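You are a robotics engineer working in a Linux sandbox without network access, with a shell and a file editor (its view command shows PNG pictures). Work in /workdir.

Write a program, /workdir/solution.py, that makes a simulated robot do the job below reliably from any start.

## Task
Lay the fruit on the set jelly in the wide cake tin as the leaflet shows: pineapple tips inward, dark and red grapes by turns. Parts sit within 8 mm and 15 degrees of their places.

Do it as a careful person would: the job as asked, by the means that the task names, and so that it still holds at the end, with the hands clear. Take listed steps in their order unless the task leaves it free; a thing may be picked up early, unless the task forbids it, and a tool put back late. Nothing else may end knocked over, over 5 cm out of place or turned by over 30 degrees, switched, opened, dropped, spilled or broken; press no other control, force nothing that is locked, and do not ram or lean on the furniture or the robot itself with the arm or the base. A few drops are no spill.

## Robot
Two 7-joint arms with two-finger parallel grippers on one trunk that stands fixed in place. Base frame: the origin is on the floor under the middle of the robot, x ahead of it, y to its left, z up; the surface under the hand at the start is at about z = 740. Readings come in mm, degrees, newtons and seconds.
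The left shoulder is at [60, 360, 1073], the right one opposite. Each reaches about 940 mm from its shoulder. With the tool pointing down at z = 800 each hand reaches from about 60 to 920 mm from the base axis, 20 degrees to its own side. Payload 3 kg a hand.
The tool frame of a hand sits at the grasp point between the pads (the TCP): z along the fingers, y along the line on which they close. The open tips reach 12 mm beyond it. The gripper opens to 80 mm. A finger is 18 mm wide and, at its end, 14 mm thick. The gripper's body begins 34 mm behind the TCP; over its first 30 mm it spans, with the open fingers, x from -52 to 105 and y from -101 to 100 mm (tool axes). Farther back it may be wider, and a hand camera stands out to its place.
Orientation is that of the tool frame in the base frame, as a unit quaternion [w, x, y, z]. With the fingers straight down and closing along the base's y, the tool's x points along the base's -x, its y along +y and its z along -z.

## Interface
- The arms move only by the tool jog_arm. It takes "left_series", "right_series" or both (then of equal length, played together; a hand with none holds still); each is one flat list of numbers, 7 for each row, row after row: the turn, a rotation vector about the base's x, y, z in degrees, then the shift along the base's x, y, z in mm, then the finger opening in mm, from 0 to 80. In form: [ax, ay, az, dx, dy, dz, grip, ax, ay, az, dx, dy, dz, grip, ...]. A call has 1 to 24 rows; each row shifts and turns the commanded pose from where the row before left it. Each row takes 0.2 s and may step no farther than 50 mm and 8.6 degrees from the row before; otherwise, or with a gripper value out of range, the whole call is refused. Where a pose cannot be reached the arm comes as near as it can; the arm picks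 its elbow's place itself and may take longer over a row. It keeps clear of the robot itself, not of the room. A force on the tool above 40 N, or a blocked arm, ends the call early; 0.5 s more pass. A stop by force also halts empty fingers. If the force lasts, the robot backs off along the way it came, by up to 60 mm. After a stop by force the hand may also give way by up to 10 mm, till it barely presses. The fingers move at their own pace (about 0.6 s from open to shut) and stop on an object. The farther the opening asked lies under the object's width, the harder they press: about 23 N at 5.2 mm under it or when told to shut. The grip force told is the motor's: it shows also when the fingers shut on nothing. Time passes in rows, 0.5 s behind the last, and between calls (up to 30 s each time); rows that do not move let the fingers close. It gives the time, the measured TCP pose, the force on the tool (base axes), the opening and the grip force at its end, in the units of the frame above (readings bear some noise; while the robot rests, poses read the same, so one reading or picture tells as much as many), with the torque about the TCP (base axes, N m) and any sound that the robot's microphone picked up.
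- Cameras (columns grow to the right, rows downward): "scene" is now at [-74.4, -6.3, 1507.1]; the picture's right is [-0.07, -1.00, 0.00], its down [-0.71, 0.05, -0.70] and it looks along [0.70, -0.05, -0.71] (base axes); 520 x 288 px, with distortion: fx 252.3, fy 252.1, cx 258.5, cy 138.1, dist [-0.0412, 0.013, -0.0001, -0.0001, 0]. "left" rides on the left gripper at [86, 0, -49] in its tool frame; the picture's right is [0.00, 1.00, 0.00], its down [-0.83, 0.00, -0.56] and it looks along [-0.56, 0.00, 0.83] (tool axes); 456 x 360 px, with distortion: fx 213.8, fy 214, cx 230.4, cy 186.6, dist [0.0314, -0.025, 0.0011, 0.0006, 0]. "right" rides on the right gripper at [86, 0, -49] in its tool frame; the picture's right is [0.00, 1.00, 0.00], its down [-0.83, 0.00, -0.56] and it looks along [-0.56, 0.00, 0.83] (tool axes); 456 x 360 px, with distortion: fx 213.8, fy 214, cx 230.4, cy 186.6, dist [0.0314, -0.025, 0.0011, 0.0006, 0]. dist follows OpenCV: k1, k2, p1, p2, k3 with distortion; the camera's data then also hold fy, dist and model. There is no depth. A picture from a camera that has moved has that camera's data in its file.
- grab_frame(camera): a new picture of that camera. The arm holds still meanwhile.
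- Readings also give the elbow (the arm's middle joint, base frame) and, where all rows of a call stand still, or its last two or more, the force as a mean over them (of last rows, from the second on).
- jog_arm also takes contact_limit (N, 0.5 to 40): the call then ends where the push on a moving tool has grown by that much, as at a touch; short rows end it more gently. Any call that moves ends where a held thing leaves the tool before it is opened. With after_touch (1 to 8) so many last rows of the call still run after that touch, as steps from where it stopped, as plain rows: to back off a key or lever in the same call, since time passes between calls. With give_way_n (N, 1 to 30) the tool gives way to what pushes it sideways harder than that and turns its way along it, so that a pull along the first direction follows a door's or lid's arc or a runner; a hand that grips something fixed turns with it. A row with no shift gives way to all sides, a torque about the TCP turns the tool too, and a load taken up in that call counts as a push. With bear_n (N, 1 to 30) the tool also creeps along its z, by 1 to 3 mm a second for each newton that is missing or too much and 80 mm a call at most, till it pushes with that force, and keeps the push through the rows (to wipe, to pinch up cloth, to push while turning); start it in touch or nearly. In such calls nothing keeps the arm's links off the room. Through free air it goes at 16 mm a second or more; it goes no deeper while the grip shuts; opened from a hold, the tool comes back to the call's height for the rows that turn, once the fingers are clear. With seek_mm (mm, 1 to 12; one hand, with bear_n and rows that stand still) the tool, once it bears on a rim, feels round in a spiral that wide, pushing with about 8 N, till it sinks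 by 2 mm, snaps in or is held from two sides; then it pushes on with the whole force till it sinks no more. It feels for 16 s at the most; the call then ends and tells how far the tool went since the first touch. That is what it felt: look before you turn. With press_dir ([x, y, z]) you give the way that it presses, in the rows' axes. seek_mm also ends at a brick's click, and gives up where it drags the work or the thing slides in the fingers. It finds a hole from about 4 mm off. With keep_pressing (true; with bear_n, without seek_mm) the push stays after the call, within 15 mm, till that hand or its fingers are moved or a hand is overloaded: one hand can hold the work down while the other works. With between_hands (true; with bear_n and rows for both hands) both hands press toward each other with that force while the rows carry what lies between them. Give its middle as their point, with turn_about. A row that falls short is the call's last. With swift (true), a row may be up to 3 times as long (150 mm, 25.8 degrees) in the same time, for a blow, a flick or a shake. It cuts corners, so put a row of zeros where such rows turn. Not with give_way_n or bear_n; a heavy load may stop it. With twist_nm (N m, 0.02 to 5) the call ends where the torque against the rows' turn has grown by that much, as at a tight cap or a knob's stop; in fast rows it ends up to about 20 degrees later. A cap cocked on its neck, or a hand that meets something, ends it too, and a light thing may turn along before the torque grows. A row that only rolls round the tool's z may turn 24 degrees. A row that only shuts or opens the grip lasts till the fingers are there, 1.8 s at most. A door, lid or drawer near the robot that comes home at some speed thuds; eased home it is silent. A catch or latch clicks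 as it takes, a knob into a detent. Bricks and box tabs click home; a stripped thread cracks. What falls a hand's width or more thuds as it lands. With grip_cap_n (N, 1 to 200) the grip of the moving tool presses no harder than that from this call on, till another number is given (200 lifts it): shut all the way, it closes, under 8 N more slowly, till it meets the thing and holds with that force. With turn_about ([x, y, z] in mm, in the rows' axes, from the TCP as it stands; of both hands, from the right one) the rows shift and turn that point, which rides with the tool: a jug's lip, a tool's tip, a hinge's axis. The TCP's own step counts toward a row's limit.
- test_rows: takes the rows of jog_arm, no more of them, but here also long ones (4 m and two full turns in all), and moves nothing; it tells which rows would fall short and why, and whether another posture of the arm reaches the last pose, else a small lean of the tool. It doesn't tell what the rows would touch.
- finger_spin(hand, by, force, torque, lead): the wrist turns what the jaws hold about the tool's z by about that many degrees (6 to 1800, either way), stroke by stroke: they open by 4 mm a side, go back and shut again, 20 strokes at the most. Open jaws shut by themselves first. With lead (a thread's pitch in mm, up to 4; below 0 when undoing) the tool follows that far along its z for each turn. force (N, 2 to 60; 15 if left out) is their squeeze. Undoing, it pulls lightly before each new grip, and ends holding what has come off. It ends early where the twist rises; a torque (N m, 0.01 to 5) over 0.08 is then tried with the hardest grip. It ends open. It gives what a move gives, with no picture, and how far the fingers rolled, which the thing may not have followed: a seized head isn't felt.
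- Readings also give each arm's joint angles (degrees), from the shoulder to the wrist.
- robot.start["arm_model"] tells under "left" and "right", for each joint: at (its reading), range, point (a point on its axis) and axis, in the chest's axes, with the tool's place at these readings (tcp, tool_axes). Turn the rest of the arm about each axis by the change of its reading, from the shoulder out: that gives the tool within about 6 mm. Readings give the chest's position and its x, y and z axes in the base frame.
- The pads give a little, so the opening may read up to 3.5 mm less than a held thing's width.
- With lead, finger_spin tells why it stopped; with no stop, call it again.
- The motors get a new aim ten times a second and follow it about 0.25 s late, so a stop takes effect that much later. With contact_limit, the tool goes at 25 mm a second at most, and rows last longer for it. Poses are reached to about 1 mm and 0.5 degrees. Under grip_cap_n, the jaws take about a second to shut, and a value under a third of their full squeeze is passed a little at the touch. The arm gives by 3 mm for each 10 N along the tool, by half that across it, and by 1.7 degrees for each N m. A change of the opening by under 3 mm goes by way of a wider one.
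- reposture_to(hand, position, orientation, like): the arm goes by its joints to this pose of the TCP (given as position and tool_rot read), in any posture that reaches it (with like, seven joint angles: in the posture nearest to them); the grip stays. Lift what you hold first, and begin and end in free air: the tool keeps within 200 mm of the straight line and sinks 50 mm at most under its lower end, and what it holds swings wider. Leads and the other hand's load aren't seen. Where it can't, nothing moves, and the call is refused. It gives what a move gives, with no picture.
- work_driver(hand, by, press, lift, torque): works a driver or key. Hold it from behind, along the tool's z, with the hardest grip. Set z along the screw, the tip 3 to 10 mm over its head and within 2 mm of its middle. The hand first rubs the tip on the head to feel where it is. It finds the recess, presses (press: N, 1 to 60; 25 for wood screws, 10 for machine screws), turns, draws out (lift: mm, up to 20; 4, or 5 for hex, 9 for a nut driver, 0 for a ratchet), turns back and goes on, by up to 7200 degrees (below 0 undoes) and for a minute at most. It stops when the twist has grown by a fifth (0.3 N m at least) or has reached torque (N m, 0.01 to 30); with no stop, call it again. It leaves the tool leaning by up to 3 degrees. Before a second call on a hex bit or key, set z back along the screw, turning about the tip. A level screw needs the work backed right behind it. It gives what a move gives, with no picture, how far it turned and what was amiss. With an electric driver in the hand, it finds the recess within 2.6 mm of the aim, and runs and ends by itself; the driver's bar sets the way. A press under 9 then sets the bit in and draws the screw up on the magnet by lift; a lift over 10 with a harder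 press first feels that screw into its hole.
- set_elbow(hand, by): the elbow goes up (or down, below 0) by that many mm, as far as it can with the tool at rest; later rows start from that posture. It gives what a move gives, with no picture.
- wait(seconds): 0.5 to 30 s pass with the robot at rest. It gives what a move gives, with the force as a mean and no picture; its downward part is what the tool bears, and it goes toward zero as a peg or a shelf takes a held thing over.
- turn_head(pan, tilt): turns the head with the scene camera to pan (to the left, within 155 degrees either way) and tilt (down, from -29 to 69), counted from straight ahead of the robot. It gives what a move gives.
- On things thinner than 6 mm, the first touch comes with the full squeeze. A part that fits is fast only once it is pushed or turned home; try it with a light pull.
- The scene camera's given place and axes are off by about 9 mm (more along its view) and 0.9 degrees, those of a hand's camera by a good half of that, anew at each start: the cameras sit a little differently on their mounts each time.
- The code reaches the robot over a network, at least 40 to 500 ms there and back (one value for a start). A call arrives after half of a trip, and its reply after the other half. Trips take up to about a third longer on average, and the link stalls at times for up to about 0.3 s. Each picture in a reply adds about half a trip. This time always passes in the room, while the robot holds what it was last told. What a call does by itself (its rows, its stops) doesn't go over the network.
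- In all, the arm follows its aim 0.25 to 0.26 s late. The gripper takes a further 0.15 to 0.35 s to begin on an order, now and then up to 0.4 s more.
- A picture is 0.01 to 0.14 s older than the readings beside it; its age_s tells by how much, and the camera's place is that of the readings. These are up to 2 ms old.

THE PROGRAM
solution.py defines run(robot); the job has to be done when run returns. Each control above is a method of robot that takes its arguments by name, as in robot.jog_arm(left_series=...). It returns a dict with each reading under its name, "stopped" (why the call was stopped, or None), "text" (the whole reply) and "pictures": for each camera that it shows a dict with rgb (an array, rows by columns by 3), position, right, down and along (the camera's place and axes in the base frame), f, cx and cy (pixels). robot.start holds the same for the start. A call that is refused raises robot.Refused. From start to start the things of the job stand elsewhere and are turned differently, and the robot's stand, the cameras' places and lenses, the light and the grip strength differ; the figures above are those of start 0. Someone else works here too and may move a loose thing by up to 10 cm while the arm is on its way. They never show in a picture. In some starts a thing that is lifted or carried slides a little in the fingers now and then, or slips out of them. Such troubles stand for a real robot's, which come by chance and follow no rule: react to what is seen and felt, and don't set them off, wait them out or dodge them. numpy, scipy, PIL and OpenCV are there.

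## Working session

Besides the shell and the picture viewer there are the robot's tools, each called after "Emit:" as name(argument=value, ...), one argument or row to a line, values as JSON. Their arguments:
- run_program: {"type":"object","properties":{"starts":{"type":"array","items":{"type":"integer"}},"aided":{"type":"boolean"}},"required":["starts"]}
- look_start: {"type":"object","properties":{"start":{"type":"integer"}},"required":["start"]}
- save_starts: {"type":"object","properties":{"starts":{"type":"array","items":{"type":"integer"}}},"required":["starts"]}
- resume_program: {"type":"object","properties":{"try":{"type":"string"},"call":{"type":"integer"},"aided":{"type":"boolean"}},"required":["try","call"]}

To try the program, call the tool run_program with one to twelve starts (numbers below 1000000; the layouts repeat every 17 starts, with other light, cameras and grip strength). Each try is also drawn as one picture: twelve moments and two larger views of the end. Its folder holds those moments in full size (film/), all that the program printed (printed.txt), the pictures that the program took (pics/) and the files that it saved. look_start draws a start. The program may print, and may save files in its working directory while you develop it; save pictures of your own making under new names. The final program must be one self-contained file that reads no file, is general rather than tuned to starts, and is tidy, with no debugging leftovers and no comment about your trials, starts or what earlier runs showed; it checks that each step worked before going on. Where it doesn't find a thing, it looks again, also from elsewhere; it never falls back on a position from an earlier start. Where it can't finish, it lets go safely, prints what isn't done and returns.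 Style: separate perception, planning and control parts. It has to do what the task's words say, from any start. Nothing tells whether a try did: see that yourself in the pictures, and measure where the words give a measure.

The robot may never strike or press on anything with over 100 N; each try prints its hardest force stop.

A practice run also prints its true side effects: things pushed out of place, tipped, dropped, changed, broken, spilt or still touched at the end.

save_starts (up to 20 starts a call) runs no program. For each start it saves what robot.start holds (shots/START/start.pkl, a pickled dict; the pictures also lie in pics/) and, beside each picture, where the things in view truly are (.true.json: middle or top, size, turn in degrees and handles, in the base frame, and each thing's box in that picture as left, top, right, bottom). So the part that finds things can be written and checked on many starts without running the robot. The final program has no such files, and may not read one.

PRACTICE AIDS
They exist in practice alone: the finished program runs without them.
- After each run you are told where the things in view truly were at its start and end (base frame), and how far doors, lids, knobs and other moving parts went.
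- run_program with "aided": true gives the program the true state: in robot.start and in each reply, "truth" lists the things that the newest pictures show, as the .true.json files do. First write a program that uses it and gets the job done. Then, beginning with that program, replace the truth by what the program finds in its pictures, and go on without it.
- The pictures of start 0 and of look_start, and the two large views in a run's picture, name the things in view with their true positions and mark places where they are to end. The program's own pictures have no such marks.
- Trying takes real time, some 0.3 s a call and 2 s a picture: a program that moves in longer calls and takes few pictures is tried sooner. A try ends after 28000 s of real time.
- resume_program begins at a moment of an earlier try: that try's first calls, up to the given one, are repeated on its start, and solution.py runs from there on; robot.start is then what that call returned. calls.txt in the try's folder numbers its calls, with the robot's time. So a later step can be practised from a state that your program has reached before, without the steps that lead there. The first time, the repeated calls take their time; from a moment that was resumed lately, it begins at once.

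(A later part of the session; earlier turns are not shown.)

Emit:
run_program(
  starts=[34,35,37,39,42,44,45,46,47,48,49,50],
  aided=true,
)

```text
start 34: the program ran to its end; ended at 792 s after 470 calls; force stops 0; side effects: none; picture: runs/022_start34/film.png
truly, at the start (base frame, mm): wide cake tin middle [636.0, 98.0, 759.0], turned -6.0 degrees; pineapple wedge middle [750.0, 385.0, 751.0], turned -155.0 degrees; kiwi round middle [720.0, -311.0, 746.0], turned -96.0 degrees; pineapple wedge middle [675.0, 350.0, 751.0], turned -84.0 degrees; kiwi round middle [838.0, -361.0, 746.0], turned 66.0 degrees; pineapple wedge middle [837.0, 376.0, 751.0], turned 42.0 degrees; kiwi round middle [628.0, -345.0, 746.0], turned -127.0 degrees; pineapple wedge middle [523.0, 286.0, 747.0], turned 87.0 degrees; kiwi round middle [825.0, -5.0, 746.0], turned 113.0 degrees; pineapple wedge middle [819.0, 117.0, 747.0], turned -96.0 degrees; kiwi round middle [666.0, -181.0, 750.0], turned -72.0 degrees; pineapple wedge middle [762.0, 533.0, 747.0], turned 23.0 degrees; kiwi round middle [586.0, -212.0, 746.0], turned -131.0 degrees; dark grape half middle [576.0, 313.0, 748.0], turned 6.0 degrees; red grape half middle [838.0, -232.0, 752.0], turned -1.0 degrees; dark grape half middle [880.0, 279.0, 752.0], turned 65.0 degrees
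truly, at the end (base frame, mm): wide cake tin middle [636.0, 98.0, 759.0], turned -6.0 degrees; pineapple wedge middle [558.0, 98.0, 763.0], turned -178.0 degrees; kiwi round middle [573.0, 63.0, 762.0], turned -38.0 degrees; pineapple wedge middle [596.0, 31.0, 763.0], turned -121.0 degrees; kiwi round middle [634.0, 171.0, 762.0], turned 66.0 degrees; pineapple wedge middle [672.0, 32.0, 763.0], turned -57.0 degrees; kiwi round middle [698.0, 62.0, 762.0], turned -127.0 degrees; pineapple wedge middle [671.0, 162.0, 763.0], turned 61.0 degrees; kiwi round middle [697.0, 135.0, 762.0], turned -156.0 degrees; pineapple wedge middle [596.0, 165.0, 763.0], turned 120.0 degrees; kiwi round middle [637.0, 27.0, 762.0], turned -42.0 degrees; pineapple wedge middle [712.0, 99.0, 763.0], turned 0.0 degrees; kiwi round middle [573.0, 135.0, 762.0], turned -121.0 degrees; dark grape half middle [633.0, 26.0, 776.0], turned 6.0 degrees; red grape half middle [637.0, 169.0, 776.0], turned 9.0 degrees; dark grape half middle [701.0, 135.0, 776.0], turned 65.0 degrees
Looking again: the pineapple wedge has slipped out.
Looking again: the kiwi round has slipped out.
The fruit lies in the tin as the leaflet shows.
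calls 468 time 792 cpu 78

start 35: the program ran to its end; ended at 951 s after 543 calls; force stops 0; side effects: none; picture: runs/022_start35/film.png
truly, at the start (base frame, mm): wide cake tin middle [635.0, 150.0, 759.0], turned -90.0 degrees; pineapple wedge middle [561.0, 596.0, 747.0], turned -124.0 degrees; kiwi round middle [452.0, 3.0, 746.0], turned -47.0 degrees; pineapple wedge middle [431.0, 480.0, 747.0], turned -141.0 degrees; kiwi round middle [670.0, -320.0, 746.0], turned 42.0 degrees; pineapple wedge middle [776.0, 356.0, 751.0], turned 166.0 degrees; kiwi round middle [762.0, -24.0, 750.0], turned 50.0 degrees; pineapple wedge middle [439.0, 340.0, 747.0], turned -92.0 degrees; kiwi round middle [642.0, -101.0, 750.0], turned 156.0 degrees; pineapple wedge middle [686.0, 602.0, 747.0], turned 88.0 degrees; kiwi round middle [774.0, -171.0, 750.0], turned -154.0 degrees; pineapple wedge middle [730.0, 422.0, 751.0], turned 18.0 degrees; kiwi round middle [498.0, -133.0, 746.0], turned 80.0 degrees; dark grape half middle [673.0, 506.0, 752.0], turned 64.0 degrees; red grape half middle [572.0, -36.0, 752.0], turned 104.0 degrees; dark grape half middle [550.0, 395.0, 752.0], turned 59.0 degrees
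truly, at the end (base frame, mm): wide cake tin middle [635.0, 150.0, 759.0], turned -90.0 degrees; pineapple wedge middle [600.0, 88.0, 763.0], turned -123.0 degrees; kiwi round middle [695.0, 187.0, 762.0], turned 13.0 degrees; pineapple wedge middle [560.0, 151.0, 763.0], turned 178.0 degrees; kiwi round middle [572.0, 187.0, 762.0], turned 132.0 degrees; pineapple wedge middle [672.0, 85.0, 763.0], turned -60.0 degrees; kiwi round middle [636.0, 224.0, 762.0], turned 120.0 degrees; pineapple wedge middle [599.0, 217.0, 763.0], turned 118.0 degrees; kiwi round middle [700.0, 115.0, 762.0], turned -135.0 degrees; pineapple wedge middle [672.0, 216.0, 763.0], turned 61.0 degrees; kiwi round middle [572.0, 111.0, 762.0], turned 147.0 degrees; pineapple wedge middle [711.0, 152.0, 763.0], turned 0.0 degrees; kiwi round middle [636.0, 78.0, 762.0], turned 81.0 degrees; dark grape half middle [572.0, 185.0, 776.0], turned 54.0 degrees; red grape half middle [698.0, 116.0, 776.0], turned 73.0 degrees; dark grape half middle [635.0, 78.0, 776.0], turned 60.0 degrees
Looking again: the kiwi round does not show as expected.
Looking again: the fingers did not get the dark grape half.
The fruit lies in the tin as the leaflet shows.
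calls 541 time 951 cpu 83

start 37: the program ran to its end; ended at 1706 s after 933 calls; force stops 0; side effects: none; picture: runs/022_start37/film.png
truly, at the start (base frame, mm): wide cake tin middle [650.0, 310.0, 759.0], turned -92.0 degrees; pineapple wedge middle [656.0, 741.0, 747.0], turned -30.0 degrees; kiwi round middle [558.0, -1.0, 750.0], turned -57.0 degrees; pineapple wedge middle [547.0, 771.0, 747.0], turned 30.0 degrees; kiwi round middle [430.0, 19.0, 746.0], turned 102.0 degrees; pineapple wedge middle [365.0, 470.0, 747.0], turned -150.0 degrees; kiwi round middle [758.0, -51.0, 750.0], turned -111.0 degrees; pineapple wedge middle [478.0, 355.0, 747.0], turned -126.0 degrees; kiwi round middle [607.0, -114.0, 746.0], turned 1.0 degrees; pineapple wedge middle [619.0, 647.0, 751.0], turned 95.0 degrees; kiwi round middle [764.0, 79.0, 750.0], turned -1.0 degrees; pineapple wedge middle [620.0, 566.0, 751.0], turned -8.0 degrees; kiwi round middle [667.0, 112.0, 750.0], turned -139.0 degrees; dark grape half middle [868.0, 583.0, 748.0], turned 21.0 degrees; red grape half middle [484.0, 91.0, 748.0], turned -37.0 degrees; dark grape half middle [721.0, 736.0, 748.0], turned -68.0 degrees
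truly, at the end (base frame, mm): kiwi round middle [764.0, -66.0, 750.0], turned -119.0 degrees; red grape half middle [844.0, -4.0, 748.0], turned 27.0 degrees; red grape half middle [665.0, -134.0, 748.0], turned 71.0 degrees; steel fruit tray middle [663.0, 27.0, 745.0], turned -91.0 degrees; cake leaflet middle [927.0, 300.0, 873.0], turned -89.0 degrees
Looking again: the pineapple wedge has slipped out.
Looking again: it is not sure how the pineapple wedge lies.
Looking again: the pineapple wedge does not show as expected.
Looking again: the pineapple wedge has slipped out.
Looking again: the kiwi round has slipped out.
Looking again: the kiwi round has slipped out.
Looking again: the kiwi round has slipped out.
Looking again: the kiwi round has slipped out.
Looking again: the kiwi round has slipped out.
Looking again: the kiwi round has slipped out.
Looking again: the kiwi round has slipped out.
Looking again: the kiwi round has slipped out.
Looking again: the kiwi round has slipped out.
Looking again: the kiwi round has slipped out.
Looking again: the kiwi round has slipped out.
Looking again: the kiwi round has slipped out.
debug limit
calls 931 time 1701 cpu 100

start 39: the program ran to its end; ended at 843 s after 491 calls; force stops 0; side effects: none; picture: runs/022_start39/film.png
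truly, at the start (base frame, mm): wide cake tin middle [664.0, 205.0, 759.0], turned -87.0 degrees; pineapple wedge middle [746.0, 455.0, 751.0], turned 48.0 degrees; kiwi round middle [646.0, -66.0, 750.0], turned -94.0 degrees; pineapple wedge middle [656.0, 500.0, 751.0], turned -29.0 degrees; kiwi round middle [552.0, -155.0, 750.0], turned 141.0 degrees; pineapple wedge middle [466.0, 451.0, 747.0], turned -173.0 degrees; kiwi round middle [626.0, -284.0, 746.0], turned 124.0 degrees; pineapple wedge middle [678.0, 412.0, 751.0], turned -8.0 degrees; kiwi round middle [709.0, 20.0, 750.0], turned -20.0 degrees; pineapple wedge middle [593.0, 522.0, 751.0], turned 117.0 degrees; kiwi round middle [428.0, -118.0, 746.0], turned 92.0 degrees; kiwi round middle [838.0, -92.0, 746.0], turned -52.0 degrees; dark grape half middle [666.0, 638.0, 748.0], turned -74.0 degrees; red grape half middle [656.0, -212.0, 748.0], turned -6.0 degrees; red grape half middle [757.0, -60.0, 752.0], turned 135.0 degrees; dark grape half middle [460.0, 575.0, 748.0], turned 24.0 degrees
truly, at the end (base frame, mm): wide cake tin middle [664.0, 205.0, 759.0], turned -87.0 degrees; pineapple wedge middle [740.0, 203.0, 763.0], turned 1.0 degrees; kiwi round middle [727.0, 240.0, 762.0], turned -63.0 degrees; pineapple wedge middle [701.0, 141.0, 763.0], turned -59.0 degrees; kiwi round middle [663.0, 278.0, 762.0], turned 141.0 degrees; pineapple wedge middle [588.0, 207.0, 763.0], turned 180.0 degrees; kiwi round middle [666.0, 133.0, 762.0], turned 124.0 degrees; pineapple wedge middle [626.0, 142.0, 763.0], turned -119.0 degrees; kiwi round middle [603.0, 167.0, 762.0], turned 40.0 degrees; pineapple wedge middle [702.0, 271.0, 763.0], turned 57.0 degrees; kiwi round middle [602.0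, 241.0, 762.0], turned 132.0 degrees; pineapple wedge middle [627.0, 271.0, 763.0], turned 120.0 degrees; kiwi round middle [726.0, 168.0, 762.0], turned -32.0 degrees; dark grape half middle [602.0, 240.0, 776.0], turned -53.0 degrees; red grape half middle [665.0, 278.0, 776.0], turned 34.0 degrees; dark grape half middle [727.0, 241.0, 776.0], turned -147.0 degrees
Looking again: the pineapple wedge does not show as expected.
Looking again: the pineapple wedge does not show as expected.
Looking again: the pineapple wedge does not show as expected.
Looking again: the pineapple wedge does not show as expected.
The fruit lies in the tin as the leaflet shows.
calls 489 time 843 cpu 78

start 42: the program ran to its end; ended at 1042 s after 614 calls; force stops 0; side effects: none; picture: runs/022_start42/film.png
truly, at the start (base frame, mm): wide cake tin middle [659.0, 84.0, 759.0], turned -90.0 degrees; pineapple wedge middle [478.0, 223.0, 747.0], turned -15.0 degrees; kiwi round middle [648.0, -106.0, 750.0], turned -21.0 degrees; pineapple wedge middle [618.0, 446.0, 751.0], turned -138.0 degrees; kiwi round middle [664.0, -222.0, 750.0], turned 34.0 degrees; pineapple wedge middle [591.0, 510.0, 747.0], turned 85.0 degrees; kiwi round middle [760.0, -101.0, 750.0], turned -78.0 degrees; pineapple wedge middle [576.0, 356.0, 751.0], turned 164.0 degrees; kiwi round middle [439.0, -62.0, 746.0], turned -46.0 degrees; pineapple wedge middle [448.0, 439.0, 747.0], turned 162.0 degrees; kiwi round middle [651.0, -414.0, 746.0], turned -73.0 degrees; pineapple wedge middle [857.0, 505.0, 747.0], turned -179.0 degrees; kiwi round middle [919.0, -171.0, 746.0], turned -145.0 degrees; dark grape half middle [670.0, 337.0, 752.0], turned 106.0 degrees; red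 grape half middle [748.0, -230.0, 752.0], turned -124.0 degrees; dark grape half middle [721.0, 442.0, 752.0], turned -58.0 degrees
truly, at the end (base frame, mm): wide cake tin middle [659.0, 84.0, 759.0], turned -90.0 degrees; pineapple wedge middle [735.0, 84.0, 763.0], turned 1.0 degrees; kiwi round middle [720.0, 48.0, 762.0], turned -90.0 degrees; pineapple wedge middle [694.0, 19.0, 763.0], turned -58.0 degrees; kiwi round middle [594.0, 48.0, 762.0], turned -16.0 degrees; pineapple wedge middle [697.0, 149.0, 763.0], turned 60.0 degrees; kiwi round middle [659.0, 155.0, 762.0], turned -139.0 degrees; pineapple wedge middle [581.0, 85.0, 763.0], turned 180.0 degrees; kiwi round middle [595.0, 120.0, 762.0], turned -35.0 degrees; pineapple wedge middle [621.0, 151.0, 763.0], turned 120.0 degrees; kiwi round middle [658.0, 11.0, 762.0], turned -43.0 degrees; pineapple wedge middle [622.0, 18.0, 763.0], turned -123.0 degrees; kiwi round middle [719.0, 121.0, 762.0], turned -158.0 degrees; dark grape half middle [661.0, 13.0, 776.0], turned 106.0 degrees; red grape half middle [721.0, 48.0, 776.0], turned -84.0 degrees; dark grape half middle [721.0, 120.0, 776.0], turned -22.0 degrees
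Looking again: the pineapple wedge has slipped out.
Looking again: the pineapple wedge has slipped out.
Looking again: it is not sure how the pineapple wedge lies.
Looking again: it is not sure how the pineapple wedge lies.
Looking again: it is not sure how the pineapple wedge lies.
Looking again: the kiwi round has slipped out.
The fruit lies in the tin as the leaflet shows.
calls 612 time 1042 cpu 86

start 44: the program ran to its end; ended at 760 s after 516 calls; force stops 0; side effects: none; picture: runs/022_start44/film.png
truly, at the start (base frame, mm): wide cake tin middle [647.0, 191.0, 759.0], turned -92.0 degrees; pineapple wedge middle [751.0, 431.0, 751.0], turned 49.0 degrees; kiwi round middle [437.0, 7.0, 746.0], turned 150.0 degrees; pineapple wedge middle [504.0, 377.0, 747.0], turned 123.0 degrees; kiwi round middle [430.0, -158.0, 746.0], turned 177.0 degrees; pineapple wedge middle [447.0, 339.0, 747.0], turned 73.0 degrees; kiwi round middle [546.0, -220.0, 746.0], turned 91.0 degrees; pineapple wedge middle [656.0, 485.0, 751.0], turned 67.0 degrees; kiwi round middle [595.0, -23.0, 750.0], turned -168.0 degrees; pineapple wedge middle [691.0, 650.0, 747.0], turned 38.0 degrees; kiwi round middle [662.0, -80.0, 750.0], turned 14.0 degrees; pineapple wedge middle [903.0, 468.0, 747.0], turned -167.0 degrees; kiwi round middle [822.0, -92.0, 746.0], turned -10.0 degrees; dark grape half middle [561.0, 482.0, 752.0], turned 82.0 degrees; red grape half middle [724.0, 19.0, 752.0], turned -60.0 degrees; dark grape half middle [867.0, 595.0, 748.0], turned 94.0 degrees
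truly, at the end (base frame, mm): wide cake tin middle [647.0, 191.0, 759.0], turned -92.0 degrees; pineapple wedge middle [610.0, 128.0, 763.0], turned -119.0 degrees; kiwi round middle [647.0, 262.0, 762.0], turned 150.0 degrees; pineapple wedge middle [610.0, 257.0, 763.0], turned 119.0 degrees; kiwi round middle [587.0, 153.0, 762.0], turned 146.0 degrees; pineapple wedge middle [724.0, 190.0, 763.0], turned -1.0 degrees; kiwi round middle [584.0, 227.0, 762.0], turned 61.0 degrees; pineapple wedge middle [684.0, 126.0, 763.0], turned -62.0 degrees; kiwi round middle [709.0, 154.0, 762.0], turned 162.0 degrees; pineapple wedge middle [685.0, 257.0, 763.0], turned 59.0 degrees; kiwi round middle [711.0, 226.0, 762.0], turned -47.0 degrees; pineapple wedge middle [572.0, 191.0, 763.0], turned 180.0 degrees; kiwi round middle [648.0, 119.0, 762.0], turned 0.0 degrees; dark grape half middle [649.0, 120.0, 776.0], turned 82.0 degrees; red grape half middle [724.0, 19.0, 752.0], turned -60.0 degrees; dark grape half middle [585.0, 227.0, 776.0], turned 94.0 degrees
Looking again: the pineapple wedge does not show as expected.
Looking again: the pineapple wedge does not show as expected.
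Looking again: the fingers did not get the pineapple wedge.
Looking again: the pineapple wedge does not show as expected.
Not finished: no way was found to move a dark grape half. Still to lay: 1 x dark grape half, 3 x red grape half
calls 514 time 760 cpu 81

start 45: the program ran to its end; ended at 1703 s after 1192 calls; force stops 0; side effects: none; picture: runs/022_start45/film.png
truly, at the start (base frame, mm): wide cake tin middle [650.0, 101.0, 759.0], turned 93.0 degrees; pineapple wedge middle [595.0, 290.0, 751.0], turned 44.0 degrees; kiwi round middle [802.0, -320.0, 746.0], turned 77.0 degrees; pineapple wedge middle [376.0, 344.0, 747.0], turned 128.0 degrees; kiwi round middle [461.0, -206.0, 746.0], turned 32.0 degrees; pineapple wedge middle [761.0, 276.0, 751.0], turned 16.0 degrees; kiwi round middle [480.0, -86.0, 746.0], turned -53.0 degrees; pineapple wedge middle [534.0, 506.0, 747.0], turned 33.0 degrees; kiwi round middle [613.0, -88.0, 750.0], turned 62.0 degrees; pineapple wedge middle [452.0, 381.0, 747.0], turned -59.0 degrees; kiwi round middle [712.0, -124.0, 750.0], turned -152.0 degrees; pineapple wedge middle [820.0, 514.0, 747.0], turned 47.0 degrees; kiwi round middle [769.0, -249.0, 750.0], turned 5.0 degrees; dark grape half middle [726.0, 530.0, 748.0], turned -14.0 degrees; red grape half middle [438.0, -1.0, 748.0], turned -50.0 degrees; dark grape half middle [638.0, 379.0, 752.0], turned 87.0 degrees
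truly, at the end (base frame, mm): wide cake tin middle [650.0, 101.0, 759.0], turned 93.0 degrees; kiwi round middle [784.0, -250.0, 750.0], turned 10.0 degrees; dark grape half middle [726.0, 530.0, 748.0], turned -14.0 degrees; dark grape half middle [638.0, 379.0, 752.0], turned 87.0 degrees; red grape half middle [705.0, -227.0, 752.0], turned -176.0 degrees; steel fruit tray middle [667.0, -165.0, 745.0], turned -89.0 degrees; cake leaflet middle [925.0, 113.0, 873.0], turned -89.0 degrees; steel fruit tray middle [660.0, 365.0, 745.0], turned -90.0 degrees
Looking again: the pineapple wedge has slipped out.
Looking again: the pineapple wedge has slipped out.
Looking again: the pineapple wedge has slipped out.
Looking again: the kiwi round does not show as expected.
Looking again: the kiwi round has slipped out.
Looking again: the kiwi round has slipped out.
Looking again: the kiwi round has slipped out.
Looking again: the kiwi round has slipped out.
Looking again: the kiwi round has slipped out.
Looking again: the kiwi round has slipped out.
Looking again: the kiwi round has slipped out.
Looking again: the kiwi round has slipped out.
Looking again: the kiwi round has slipped out.
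Looking again: the kiwi round has slipped out.
Looking again: the kiwi round has slipped out.
Looking again: the kiwi round has slipped out.
Looking again: the kiwi round has slipped out.
Looking again: the kiwi round has slipped out.
debug limit
calls 1190 time 1702 cpu 125

start 46: the program ran to its end; ended at 1527 s after 838 calls; force stops 0; side effects: none; picture: runs/022_start46/film.png
truly, at the start (base frame, mm): wide cake tin middle [655.0, 194.0, 759.0], turned -93.0 degrees; pineapple wedge middle [676.0, 413.0, 751.0], turned -173.0 degrees; kiwi round middle [632.0, -122.0, 750.0], turned 42.0 degrees; pineapple wedge middle [869.0, 535.0, 747.0], turned -53.0 degrees; kiwi round middle [554.0, -152.0, 750.0], turned -83.0 degrees; pineapple wedge middle [504.0, 469.0, 747.0], turned -102.0 degrees; kiwi round middle [755.0, -78.0, 750.0], turned -153.0 degrees; pineapple wedge middle [739.0, 406.0, 751.0], turned 81.0 degrees; kiwi round middle [852.0, -76.0, 746.0], turned 89.0 degrees; pineapple wedge middle [495.0, 611.0, 747.0], turned 45.0 degrees; kiwi round middle [448.0, -127.0, 746.0], turned 92.0 degrees; pineapple wedge middle [621.0, 639.0, 747.0], turned -45.0 degrees; kiwi round middle [779.0, -259.0, 746.0], turned -128.0 degrees; red grape half middle [726.0, -156.0, 752.0], turned 175.0 degrees; dark grape half middle [751.0, 474.0, 752.0], turned -107.0 degrees; red grape half middle [431.0, 73.0, 748.0], turned 42.0 degrees
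truly, at the end (base frame, mm): wide cake tin middle [602.0, 220.0, 759.0], turned -94.0 degrees; pineapple wedge middle [528.0, 220.0, 763.0], turned -179.0 degrees; kiwi round middle [664.0, 255.0, 762.0], turned 72.0 degrees; pineapple wedge middle [565.0, 156.0, 763.0], turned -119.0 degrees; kiwi round middle [602.0, 291.0, 762.0], turned 102.0 degrees; pineapple wedge middle [678.0, 219.0, 763.0], turned 0.0 degrees; kiwi round middle [540.0, 257.0, 762.0], turned -93.0 degrees; pineapple wedge middle [564.0, 284.0, 763.0], turned 120.0 degrees; kiwi round middle [539.0, 183.0, 762.0], turned 33.0 degrees; pineapple wedge middle [639.0, 286.0, 763.0], turned 57.0 degrees; kiwi round middle [665.0, 185.0, 762.0], turned 102.0 degrees; pineapple wedge middle [639.0, 155.0, 763.0], turned -62.0 degrees; kiwi round middle [602.0, 147.0, 762.0], turned -128.0 degrees; dark grape half middle [540.0, 257.0, 776.0], turned -15.0 degrees; red grape half middle [539.0, 185.0, 776.0], turned -152.0 degrees; dark grape half middle [604.0, 148.0, 776.0], turned 174.0 degrees
Looking again: the tin has been moved.
Looking again: it is not sure how the strawberry lies.
Looking again: the pineapple wedge does not show as expected.
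Looking again: the pineapple wedge does not show as expected.
Looking again: the kiwi round has slipped out.
Looking again: the kiwi round has slipped out.
Looking again: the kiwi round has slipped out.
Looking again: the kiwi round has slipped out.
Looking again: the kiwi round has slipped out.
Looking again: the kiwi round has slipped out.
Looking again: the red grape half does not show as expected.
The fruit lies in the tin as the leaflet shows.
calls 836 time 1526 cpu 108

start 47: the program ran to its end; ended at 789 s after 477 calls; force stops 0; side effects: none; picture: runs/022_start47/film.png
truly, at the start (base frame, mm): wide cake tin middle [698.0, 196.0, 759.0], turned -85.0 degrees; pineapple wedge middle [800.0, 653.0, 747.0], turned -142.0 degrees; kiwi round middle [726.0, -6.0, 750.0], turned -79.0 degrees; pineapple wedge middle [623.0, 429.0, 751.0], turned -133.0 degrees; kiwi round middle [637.0, 25.0, 750.0], turned 81.0 degrees; pineapple wedge middle [732.0, 396.0, 751.0], turned 6.0 degrees; kiwi round middle [515.0, 188.0, 746.0], turned 117.0 degrees; pineapple wedge middle [547.0, 585.0, 747.0], turned 17.0 degrees; kiwi round middle [456.0, -151.0, 746.0], turned 130.0 degrees; pineapple wedge middle [745.0, 529.0, 751.0], turned -131.0 degrees; kiwi round middle [687.0, -248.0, 746.0], turned 71.0 degrees; pineapple wedge middle [809.0, 408.0, 751.0], turned -8.0 degrees; kiwi round middle [790.0, -66.0, 750.0], turned -11.0 degrees; dark grape half middle [712.0, 626.0, 748.0], turned 172.0 degrees; red grape half middle [624.0, -164.0, 752.0], turned -28.0 degrees; dark grape half middle [514.0, 361.0, 748.0], turned -23.0 degrees
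truly, at the end (base frame, mm): wide cake tin middle [698.0, 196.0, 759.0], turned -85.0 degrees; pineapple wedge middle [661.0, 261.0, 763.0], turned 119.0 degrees; kiwi round middle [638.0, 233.0, 762.0], turned -79.0 degrees; pineapple wedge middle [659.0, 133.0, 763.0], turned -119.0 degrees; kiwi round middle [637.0, 158.0, 762.0], turned 111.0 degrees; pineapple wedge middle [735.0, 130.0, 763.0], turned -60.0 degrees; kiwi round middle [699.0, 124.0, 762.0], turned 67.0 degrees; pineapple wedge middle [736.0, 260.0, 763.0], turned 59.0 degrees; kiwi round middle [761.0, 160.0, 762.0], turned 160.0 degrees; pineapple wedge middle [623.0, 197.0, 763.0], turned 179.0 degrees; kiwi round middle [761.0, 232.0, 762.0], turned 10.0 degrees; pineapple wedge middle [774.0, 196.0, 763.0], turned 0.0 degrees; kiwi round middle [698.0, 266.0, 762.0], turned -151.0 degrees; dark grape half middle [636.0, 233.0, 776.0], turned 172.0 degrees; red grape half middle [761.0, 161.0, 776.0], turned -78.0 degrees; dark grape half middle [701.0, 124.0, 776.0], turned -83.0 degrees
Looking again: the pineapple wedge does not show as expected.
Looking again: the fingers did not get the pineapple wedge.
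The fruit lies in the tin as the leaflet shows.
calls 475 time 789 cpu 72

start 48: the program ran to its end; ended at 939 s after 537 calls; force stops 0; side effects: none; picture: runs/022_start48/film.png
truly, at the start (base frame, mm): wide cake tin middle [600.0, 153.0, 759.0], turned -89.0 degrees; pineapple wedge middle [427.0, 381.0, 747.0], turned -111.0 degrees; kiwi round middle [587.0, -60.0, 750.0], turned -178.0 degrees; pineapple wedge middle [410.0, 448.0, 747.0], turned -92.0 degrees; kiwi round middle [488.0, -27.0, 746.0], turned 92.0 degrees; pineapple wedge middle [878.0, 575.0, 747.0], turned -89.0 degrees; kiwi round middle [868.0, -176.0, 746.0], turned -31.0 degrees; pineapple wedge middle [849.0, 444.0, 747.0], turned 33.0 degrees; kiwi round middle [650.0, -47.0, 750.0], turned -92.0 degrees; pineapple wedge middle [460.0, 512.0, 747.0], turned -146.0 degrees; kiwi round middle [727.0, -127.0, 750.0], turned -3.0 degrees; pineapple wedge middle [773.0, 426.0, 751.0], turned -180.0 degrees; kiwi round middle [642.0, -147.0, 750.0], turned -69.0 degrees; dark grape half middle [552.0, 377.0, 752.0], turned -106.0 degrees; red grape half middle [534.0, -199.0, 752.0], turned 108.0 degrees; dark grape half middle [866.0, 382.0, 748.0], turned -22.0 degrees
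truly, at the end (base frame, mm): wide cake tin middle [602.0, 153.0, 759.0], turned -89.0 degrees; pineapple wedge middle [527.0, 154.0, 763.0], turned 180.0 degrees; kiwi round middle [536.0, 117.0, 762.0], turned -179.0 degrees; pineapple wedge middle [564.0, 89.0, 763.0], turned -121.0 degrees; kiwi round middle [602.0, 224.0, 762.0], turned 121.0 degrees; pineapple wedge middle [675.0, 155.0, 763.0], turned 0.0 degrees; kiwi round middle [663.0, 188.0, 762.0], turned 60.0 degrees; pineapple wedge middle [638.0, 220.0, 763.0], turned 61.0 degrees; kiwi round middle [664.0, 114.0, 762.0], turned 43.0 degrees; pineapple wedge middle [640.0, 88.0, 763.0], turned -60.0 degrees; kiwi round middle [537.0, 187.0, 762.0], turned 27.0 degrees; pineapple wedge middle [564.0, 217.0, 763.0], turned 119.0 degrees; kiwi round middle [600.0, 80.0, 762.0], turned -99.0 degrees; dark grape half middle [602.0, 82.0, 776.0], turned -107.0 degrees; red grape half middle [603.0, 224.0, 776.0], turned 107.0 degrees; dark grape half middle [662.0, 189.0, 776.0], turned -32.0 degrees
Looking again: the fingers did not get the pineapple wedge.
Looking again: the kiwi round has slipped out.
Looking again: the kiwi round has slipped out.
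Looking again: it is not sure how the dark grape half lies.
The fruit lies in the tin as the leaflet shows.
calls 535 time 939 cpu 85

start 49: the program ran to its end; ended at 895 s after 542 calls; force stops 0; side effects: none; picture: runs/022_start49/film.png
truly, at the start (base frame, mm): wide cake tin middle [660.0, 210.0, 759.0], turned -89.0 degrees; pineapple wedge middle [764.0, 539.0, 751.0], turned 67.0 degrees; kiwi round middle [690.0, -233.0, 746.0], turned 96.0 degrees; pineapple wedge middle [657.0, 483.0, 751.0], turned 80.0 degrees; kiwi round middle [497.0, -174.0, 746.0], turned -138.0 degrees; pineapple wedge middle [537.0, 633.0, 747.0], turned 121.0 degrees; kiwi round middle [418.0, 69.0, 746.0], turned 168.0 degrees; pineapple wedge middle [914.0, 529.0, 747.0], turned -144.0 degrees; kiwi round middle [739.0, -72.0, 750.0], turned -49.0 degrees; pineapple wedge middle [437.0, 378.0, 747.0], turned -6.0 degrees; kiwi round middle [620.0, -252.0, 746.0], turned -22.0 degrees; pineapple wedge middle [449.0, 261.0, 747.0], turned 174.0 degrees; kiwi round middle [591.0, -81.0, 750.0], turned 10.0 degrees; dark grape half middle [710.0, 475.0, 752.0], turned -10.0 degrees; red grape half middle [814.0, -112.0, 748.0], turned -70.0 degrees; dark grape half middle [788.0, 616.0, 748.0], turned -10.0 degrees
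truly, at the end (base frame, mm): wide cake tin middle [660.0, 210.0, 759.0], turned -89.0 degrees; pineapple wedge middle [698.0, 145.0, 763.0], turned -62.0 degrees; kiwi round middle [722.0, 246.0, 762.0], turned 6.0 degrees; pineapple wedge middle [697.0, 276.0, 763.0], turned 59.0 degrees; kiwi round middle [658.0, 281.0, 762.0], turned -138.0 degrees; pineapple wedge middle [624.0, 276.0, 763.0], turned 120.0 degrees; kiwi round middle [658.0, 138.0, 762.0], turned 139.0 degrees; pineapple wedge middle [623.0, 145.0, 763.0], turned -121.0 degrees; kiwi round middle [723.0, 172.0, 762.0], turned 61.0 degrees; pineapple wedge middle [734.0, 210.0, 763.0], turned 0.0 degrees; kiwi round middle [599.0, 246.0, 762.0], turned -163.0 degrees; pineapple wedge middle [584.0, 211.0, 763.0], turned -177.0 degrees; kiwi round middle [597.0, 175.0, 762.0], turned 9.0 degrees; dark grape half middle [721.0, 248.0, 776.0], turned -81.0 degrees; red grape half middle [597.0, 175.0, 776.0], turned -108.0 degrees; dark grape half middle [597.0, 245.0, 776.0], turned -11.0 degrees
Looking again: the pineapple wedge does not show as expected.
Looking again: the pineapple wedge has slipped out.
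Looking again: the fingers did not get the red grape half.
The fruit lies in the tin as the leaflet shows.
calls 540 time 895 cpu 76

start 50: the program ran to its end; ended at 814 s after 461 calls; force stops 0; side effects: none; picture: runs/022_start50/film.png
truly, at the start (base frame, mm): wide cake tin middle [628.0, 147.0, 759.0], turned -90.0 degrees; pineapple wedge middle [372.0, 395.0, 747.0], turned -67.0 degrees; kiwi round middle [553.0, -112.0, 750.0], turned 92.0 degrees; pineapple wedge middle [626.0, 364.0, 751.0], turned -138.0 degrees; kiwi round middle [683.0, -166.0, 750.0], turned -23.0 degrees; pineapple wedge middle [854.0, 437.0, 747.0], turned 71.0 degrees; kiwi round middle [677.0, -61.0, 750.0], turned 102.0 degrees; pineapple wedge middle [483.0, 337.0, 747.0], turned 123.0 degrees; kiwi round middle [452.0, 26.0, 746.0], turned 86.0 degrees; pineapple wedge middle [594.0, 601.0, 747.0], turned -120.0 degrees; kiwi round middle [662.0, -312.0, 746.0], turned 25.0 degrees; pineapple wedge middle [475.0, 403.0, 747.0], turned 145.0 degrees; kiwi round middle [391.0, -113.0, 746.0], turned -50.0 degrees; dark grape half middle [736.0, 398.0, 752.0], turned 61.0 degrees; dark grape half middle [554.0, 479.0, 752.0], turned 37.0 degrees; red grape half middle [738.0, -163.0, 752.0], turned 6.0 degrees
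truly, at the end (base frame, mm): wide cake tin middle [628.0, 147.0, 759.0], turned -90.0 degrees; pineapple wedge middle [664.0, 83.0, 763.0], turned -59.0 degrees; kiwi round middle [628.0, 218.0, 762.0], turned 102.0 degrees; pineapple wedge middle [589.0, 83.0, 763.0], turned -119.0 degrees; kiwi round middle [567.0, 184.0, 762.0], turned 37.0 degrees; pineapple wedge middle [703.0, 149.0, 763.0], turned 0.0 degrees; kiwi round middle [690.0, 110.0, 762.0], turned 73.0 degrees; pineapple wedge middle [666.0, 210.0, 763.0], turned 60.0 degrees; kiwi round middle [628.0, 75.0, 762.0], turned 87.0 degrees; pineapple wedge middle [553.0, 147.0, 763.0], turned -177.0 degrees; kiwi round middle [690.0, 183.0, 762.0], turned -35.0 degrees; pineapple wedge middle [590.0, 212.0, 763.0], turned 120.0 degrees; kiwi round middle [566.0, 113.0, 762.0], turned -110.0 degrees; dark grape half middle [627.0, 75.0, 776.0], turned 61.0 degrees; red grape half middle [565.0, 112.0, 776.0], turned 50.0 degrees; dark grape half middle [564.0, 182.0, 776.0], turned 77.0 degrees
Looking again: the pineapple wedge does not show as expected.
Looking again: the fingers met something on their way down.
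The fruit lies in the tin as the leaflet shows.
calls 459 time 814 cpu 74
```

```bash
cd /workdir; mkdir -p keep && cp -r runs/022_* keep/; python3 check.py 022 | grep -v "^  " ; grep -v "confirm" runs/022_start45/log.txt | awk '/kiwi round has slipped/{c++} c>=2 && c<5' | cut -c1-330 | head -50
```

```text
022_start34  hull0:-1.0/0 pine6:3.2/3 kiwi6:2.2/0 dark2:3.0/0 red 1:1.4/0 tinyaw -6 pat -90 | laid 19 studies 2 inspect 6 stopovers 0
022_start35  hull0:-1.0/0 pine6:3.9/3 kiwi6:3.1/0 dark2:1.2/0 red 1:2.1/0 tinyaw -90 pat -90 | laid 25 studies 2 inspect 6 stopovers 2
022_start37  hull1:2.2/0 pine6:2.0/1 kiwi6:323.7/0 dark0:-1.0/0 red 3:409.7/0 tinyaw -92 pat -90 | laid 14 studies 27 inspect 10 stopovers 1
022_start39  hull0:-1.0/0 pine6:2.2/3 kiwi6:2.4/0 dark2:1.1/0 red 1:1.4/0 tinyaw -87 pat -90 | laid 20 studies 4 inspect 6 stopovers 1
022_start42  hull0:-1.0/0 pine6:3.2/3 kiwi6:2.6/0 dark2:2.2/0 red 1:0.4/0 tinyaw -90 pat -90 | laid 21 studies 7 inspect 7 stopovers 1
022_start44  hull0:-1.0/0 pine6:2.2/2 kiwi6:3.1/0 dark5:445.8/0 red 1:136.8/0 tinyaw -92 pat -90 | laid 18 studies 4 inspect 4 stopovers 2
022_start45  hull1:1.4/0 pine4:2.7/2 kiwi5:309.5/0 dark2:393.2/0 red 3:419.0/0 tinyaw 93 pat -90 | laid 12 studies 32 inspect 15 stopovers 0
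022_start46  hull0:-1.0/0 pine6:1.4/3 kiwi6:1.2/0 dark2:2.0/0 red 1:1.2/0 tinyaw -94 pat -90 | laid 21 studies 17 inspect 13 stopovers 2
022_start47  hull0:-1.0/0 pine6:2.5/1 kiwi6:2.6/0 dark2:3.0/0 red 1:1.2/0 tinyaw -85 pat -90 | laid 21 studies 2 inspect 6 stopovers 1
022_start48  hull0:-1.0/0 pine6:2.8/1 kiwi6:3.6/0 dark2:2.4/0 red 1:1.4/0 tinyaw -89 pat -90 | laid 21 studies 4 inspect 7 stopovers 2
022_start49  hull0:-1.0/0 pine6:1.8/3 kiwi6:2.2/0 dark2:2.4/0 red 1:1.2/0 tinyaw -89 pat -90 | laid 23 studies 5 inspect 6 stopovers 3
022_start50  hull0:-1.0/0 pine6:2.0/3 kiwi6:2.0/0 dark2:1.9/0 red 1:1.2/0 tinyaw -90 pat -90 | laid 20 studies 2 inspect 6 stopovers 1
[ 357   542.5] ! move_one the kiwi round has slipped out
[ 358   544.2]    jog right 4 [619.3, -139.0, 828.7] w 8.1 F [0.6, 0.3, 0.2] 
[ 358   544.2] > study [619.3, -139.9, 828.7]
[ 360   547.1]    jog right 11 [630.0, -144.6, 848.5] w 80.0 F [0.1, -0.2, -0.3] 
[ 361   547.1]    TRUTH red grape half (705.0, -225.0, 752.0) -176.0 0
[ 361   547.1]    TRUTH steel fruit tray (665.0, -163.0, 745.0) -89.0 0
[ 363   551.3]    jog right 17 [610.6, -147.3, 846.5] w 80.0 F [-0.4, 0.4, 0.5] 
[ 364   551.3]    TRUTH kiwi round (783.0, -245.0, 750.0) 10.0 0
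[ 366   555.5]    jog right 17 [617.8, -127.7, 848.8] w 80.0 F [-0.5, -0.4, 0.1] 
[ 367   555.5] REVIEW 3 [619.3, -139.9, 751.7] tin Footing([650.0, 101.7] 0.0 s0.27) cpu 0.1
[ 367   555.5] > search kiwi round
[ 367   555.5] > study [781.1, -248.3, 749.7]
[ 369   557.8]    jog right 7 [777.6, -236.2, 847.4] w 80.0 F [-0.1, 0.2, -0.1] 
[ 372   562.0]    jog right 17 [772.6, -256.1, 848.0] w 80.0 F [-1.0, 0.2, 0.8] 
[ 375   566.2]    jog right 17 [792.1, -253.0, 847.0] w 80.0 F [0.2, -0.1, -0.8] 
[ 376   566.2] REVIEW 3 [781.1, -248.3, 751.7] tin Footing([650.0, 101.7] 0.0 s0.27) cpu 0.3
[ 376   566.2]       kiwi[783.4, -245.3, 749.7] yaw 0 tilt 0 s0.72
[ 376   566.2] > move_one [kiwi[783.4, -245.3, 749.7] yaw 0 tilt 0 s0.72]
[ 378   566.2] < choose_move [Grip(right kiwi[783.4, -245.3, 749.7] yaw 0 tilt 0 s0.72 P[789.3, -244.3, 758.2] y100 l0 b0 open 60 stop True), Release(Place([620.0, -138.3, 743.7] 30 stopover) P[620.0, -138.3, 758.2] y100 l0 b-0 open 53.0)]
[ 378   566.2] > approach Grip(right kiwi[783.4, -245.3, 749.7] yaw 0 tilt 0 s0.72 P[789.3, -244.3, 758.2] y100 l0 b0 open 60 stop True) [Place([712.4, 137.7, 755.7] 30)] [False, True]
[ 379   570.0]    jog right 10 [789.4, -244.4, 829.7] w 59.8 F [-0.3, -0.1, 0.9] 
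[ 382   570.0] < choose_move [Grip(right kiwi[783.7, -245.8, 749.7] yaw 0 tilt 0 s0.85 P[783.7, -245.8, 760.5] y90 l20 b0 open 57.0 stop False), Release(Place([712.4, 137.7, 755.7] 30) P[712.4, 137.7, 772.5] y-80 l20 b-0 open 45.0)]
[ 382   570.0] < approach [Grip(right kiwi[783.7, -245.8, 749.7] yaw 0 tilt 0 s0.85 P[783.7, -245.8, 760.5] y90 l20 b0 open 57.0 stop False), Release(Place([712.4, 137.7, 755.7] 30) P[712.4, 137.7, 772.5] y-80 l20 b-0 open 45.0)]
[ 382   570.0] > take Grip(right kiwi[783.7, -245.8, 749.7] yaw 0 tilt 0 s0.85 P[783.7, -245.8, 760.5] y90 l20 b0 open 57.0 stop False)
[ 383   572.7]    jog right 5 [783.7, -245.8, 829.9] w 57.4 F [-0.5, 0.6, 0.5] 
[ 384   576.7]    jog right 6 [783.7, -245.0, 759.8] w 57.4 F [-0.7, 0.4, -0.7] 
[ 385   582.8]    jog right 4 [784.0, -244.9, 760.1] w 43.6 F [0.6, 0.1, -0.2] 
[ 386   584.3]    jog right 4 [782.9, -245.5, 829.1] w 29.6 F [-0.5, -0.4, 0.1] 
[ 386   584.3] > deliver Release(Place([712.4, 137.7, 755.7] 30) P[712.4, 137.7, 772.5] y-80 l20 b-0 open 45.0) False
[ 387   590.0]    jog right 24 [701.8, 129.2, 829.8] w 0.0 F [0.3, 0.4, -0.2] 
[ 387   590.0] ! deliver the kiwi round has slipped out
[ 387   590.0] ! move_one the kiwi round has slipped out
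[ 388   591.6]    jog right 4 [701.9, 129.2, 829.8] w 7.8 F [0.2, 0.8, -0.1] 
[ 388   591.6] > study [701.8, 129.2, 829.8]
[ 389   595.8]    jog right 18 [352.0, -451.5, 1001.2] w 7.8 F [0.6, -0.3, 0.4] 
[ 391   599.3]    jog left 14 [691.4, 125.2, 859.7] w 79.9 F [-0.7, 0.1, 0.3] 
[ 392   599.3]    TRUTH kiwi round (782.0, -246.0, 750.0) 9.0 0
[ 394   603.4]    jog left 17 [703.5, 141.1, 859.9] w 79.9 F [0.0, -0.4, 0.7] 
[ 397   607.6]    jog left 17 [709.9, 121.5, 859.6] w 79.9 F [-0.9, 0.1, 0.6] 
[ 398   607.6] REVIEW 3 [701.8, 129.2, 763.7] tin Footing([650.0, 101.7] 0.0 s0.27) cpu 0.1
[ 398   607.6]       strawberry[649.2, 100.2, 774.7] yaw 0 tilt 0 s0.96
[ 398   607.6]       pineapple[688.9, 167.9, 763.2] yaw 60 tilt 0 s0.82
[ 398   607.6]       pineapple[726.3, 101.6, 763.2] yaw -1 tilt 0 s0.80
[ 398   607.6]       kiwi[649.0, 172.3, 761.7] yaw -10 tilt 0 s0.84
[ 398   607.6]       kiwi[712.2, 66.5, 761.7] yaw 30 tilt 0 s0.76
[ 398   607.6] > inspect_tin
[ 398   607.6] > find_tin
[ 400   609.3]    jog left 4 [673.2, 82.0, 876.7] w 79.9 F [-0.2, 0.5, 0.1] 
[ 403   613.5]    jog left 17 [654.8, 131.3, 875.9] w 79.9 F [0.3, 0.3, -0.4] 
[ 406   617.7]    jog left 17 [623.2, 92.0, 877.3] w 79.9 F [-0.5, 0.8, 0.0] 
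```

```bash
cd /workdir && grep -v "confirm" runs/022_start44/log.txt | grep -v END | tail -32 | cut -c1-300
```

```text
[ 485   732.2]    test_rows: left hand would fall short: row 2 (row 2: joint 1, 2 at its end (1 is at the shoulder); short by 41.0 mm and 0.0 degrees; another posture of the arm reaches the last pose)
[ 486   732.2]    test_rows: left hand would fall short: row 1, 2 (row 1: joint 1 at its end (1 is at the shoulder); short by 229.0 mm and 10.0 degrees; another posture of the arm reaches the last pose)
[ 487   732.2]    test_rows: left hand would fall short: row 1, 2 (row 1: joint 1, 3, 7 at its end (1 is at the shoulder); short by 237.0 mm and 11.0 degrees; another posture of the arm reaches the last pose)
[ 488   732.2]    test_rows: left hand would fall short: row 2 (row 2: joint 1, 2 at its end (1 is at the shoulder); short by 55.0 mm and 0.0 degrees; another posture of the arm reaches the last pose)
[ 489   732.2]    test_rows: left hand would fall short: row 2 (row 2: joint 1, 2 at its end (1 is at the shoulder); short by 41.0 mm and 0.0 degrees; another posture of the arm reaches the last pose)
[ 490   732.2]    test_rows: left hand would fall short: row 2 (row 2: joint 1, 2 at its end (1 is at the shoulder); short by 43.0 mm and 0.0 degrees; another posture of the arm reaches the last pose)
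[ 491   732.2]    test_rows: left hand would fall short: row 2 (row 2: joint 1, 2 at its end (1 is at the shoulder); short by 56.0 mm and 0.0 degrees; another posture of the arm reaches the last pose)
[ 492   732.2]    test_rows: left hand would fall short: row 2 (row 2: joint 1, 2 at its end (1 is at the shoulder); short by 49.0 mm and 0.0 degrees; another posture of the arm reaches the last pose)
[ 493   732.2]    test_rows: left hand would fall short: row 2 (row 2: joint 1, 2 at its end (1 is at the shoulder); short by 56.0 mm and 0.0 degrees; another posture of the arm reaches the last pose)
[ 494   732.2]    test_rows: left hand would fall short: row 2 (row 2: joint 1, 2 at its end (1 is at the shoulder); short by 47.0 mm and 0.0 degrees; another posture of the arm reaches the last pose)
[ 495   732.2]    test_rows: left hand would fall short: row 1, 2 (row 1: joint 1, 3, 7 at its end (1 is at the shoulder); short by 224.0 mm and 10.0 degrees; another posture of the arm reaches the last pose)
[ 496   732.2]    test_rows: left hand would fall short: row 2 (row 2: joint 1, 2 at its end (1 is at the shoulder); short by 61.0 mm and 0.0 degrees; another posture of the arm reaches the last pose)
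[ 497   732.2]    test_rows: left hand would fall short: row 2 (row 2: joint 1, 2 at its end (1 is at the shoulder); short by 44.0 mm and 0.0 degrees; another posture of the arm reaches the last pose)
[ 498   732.2]    test_rows: left hand would fall short: row 2 (row 2: joint 1, 2 at its end (1 is at the shoulder); short by 36.0 mm and 0.0 degrees; another posture of the arm reaches the last pose)
[ 499   732.2]    test_rows: left hand would fall short: row 2 (row 2: joint 1, 2 at its end (1 is at the shoulder); short by 47.0 mm and 0.0 degrees; another posture of the arm reaches the last pose)
[ 500   732.2]    test_rows: left hand would fall short: row 2 (row 2: joint 1, 2 at its end (1 is at the shoulder); short by 41.0 mm and 0.0 degrees; another posture of the arm reaches the last pose)
[ 501   732.2]    test_rows: left hand would fall short: row 1, 2 (row 1: joint 1, 7 at its end (1 is at the shoulder); short by 162.0 mm and 6.0 degrees; another posture of the arm reaches the last pose)
[ 502   732.2]    test_rows: left hand would fall short: row 2 (row 2: joint 1, 2 at its end (1 is at the shoulder); short by 33.0 mm and 0.0 degrees; another posture of the arm reaches the last pose)
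[ 503   732.2]    test_rows: left hand would fall short: row 2 (row 2: joint 1, 2 at its end (1 is at the shoulder); short by 30.0 mm and 0.0 degrees; another posture of the arm reaches the last pose)
[ 504   732.2]    test_rows: left hand would fall short: row 1, 2 (row 1: joint 2, 7 at its end (1 is at the shoulder); short by 177.0 mm and 5.0 degrees; another posture of the arm reaches the last pose)
[ 505   732.2]    test_rows: left hand would fall short: row 2 (row 2: joint 1, 2 at its end (1 is at the shoulder); short by 59.0 mm and 0.0 degrees; another posture of the arm reaches the last pose)
[ 506   732.2]    test_rows: left hand would fall short: row 1, 2 (row 1: joint 1, 7 at its end (1 is at the shoulder); short by 154.0 mm and 4.0 degrees; another posture of the arm reaches the last pose)
[ 507   732.2]    test_rows: left hand would fall short: row 2 (row 2: joint 1, 2 at its end (1 is at the shoulder); short by 41.0 mm and 0.0 degrees; another posture of the arm reaches the last pose)
[ 508   732.2]    test_rows: left hand would fall short: row 2 (row 2: joint 1, 2 at its end (1 is at the shoulder); short by 49.0 mm and 0.0 degrees; another posture of the arm reaches the last pose)
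[ 509   732.2]    test_rows: left hand would fall short: row 2 (row 2: joint 1, 2 at its end (1 is at the shoulder); short by 36.0 mm and 0.0 degrees; another posture of the arm reaches the last pose)
[ 510   732.2]    test_rows: left hand would fall short: row 1, 2 (row 1: joint 1, 2 at its end (1 is at the shoulder); short by 11.0 mm and 0.0 degrees; another posture of the arm reaches the last pose)
[ 511   732.2]    test_rows: left hand would fall short: row 2 (row 2: joint 1, 2 at its end (1 is at the shoulder); short by 25.0 mm and 0.0 degrees; another posture of the arm reaches the last pose)
[ 512   732.2]    test_rows: left hand would fall short: row 1, 2 (row 1: joint 1 at its end (1 is at the shoulder); short by 219.0 mm and 9.0 degrees; another posture of the arm reaches the last pose)
[ 513   732.2]    test_rows: left hand would fall short: row 2 (row 2: joint 1, 2 at its end (1 is at the shoulder); short by 58.0 mm and 0.0 degrees; another posture of the arm reaches the last pose)
[ 513   732.2] ! move_one no way was found to move a dark grape half
[ 513   732.2] > withdraw
[ 514   759.8]    jog left 22 [347.7, 451.4, 1001.4] w 33.3 F [-0.7, 0.5, -0.4] 
```

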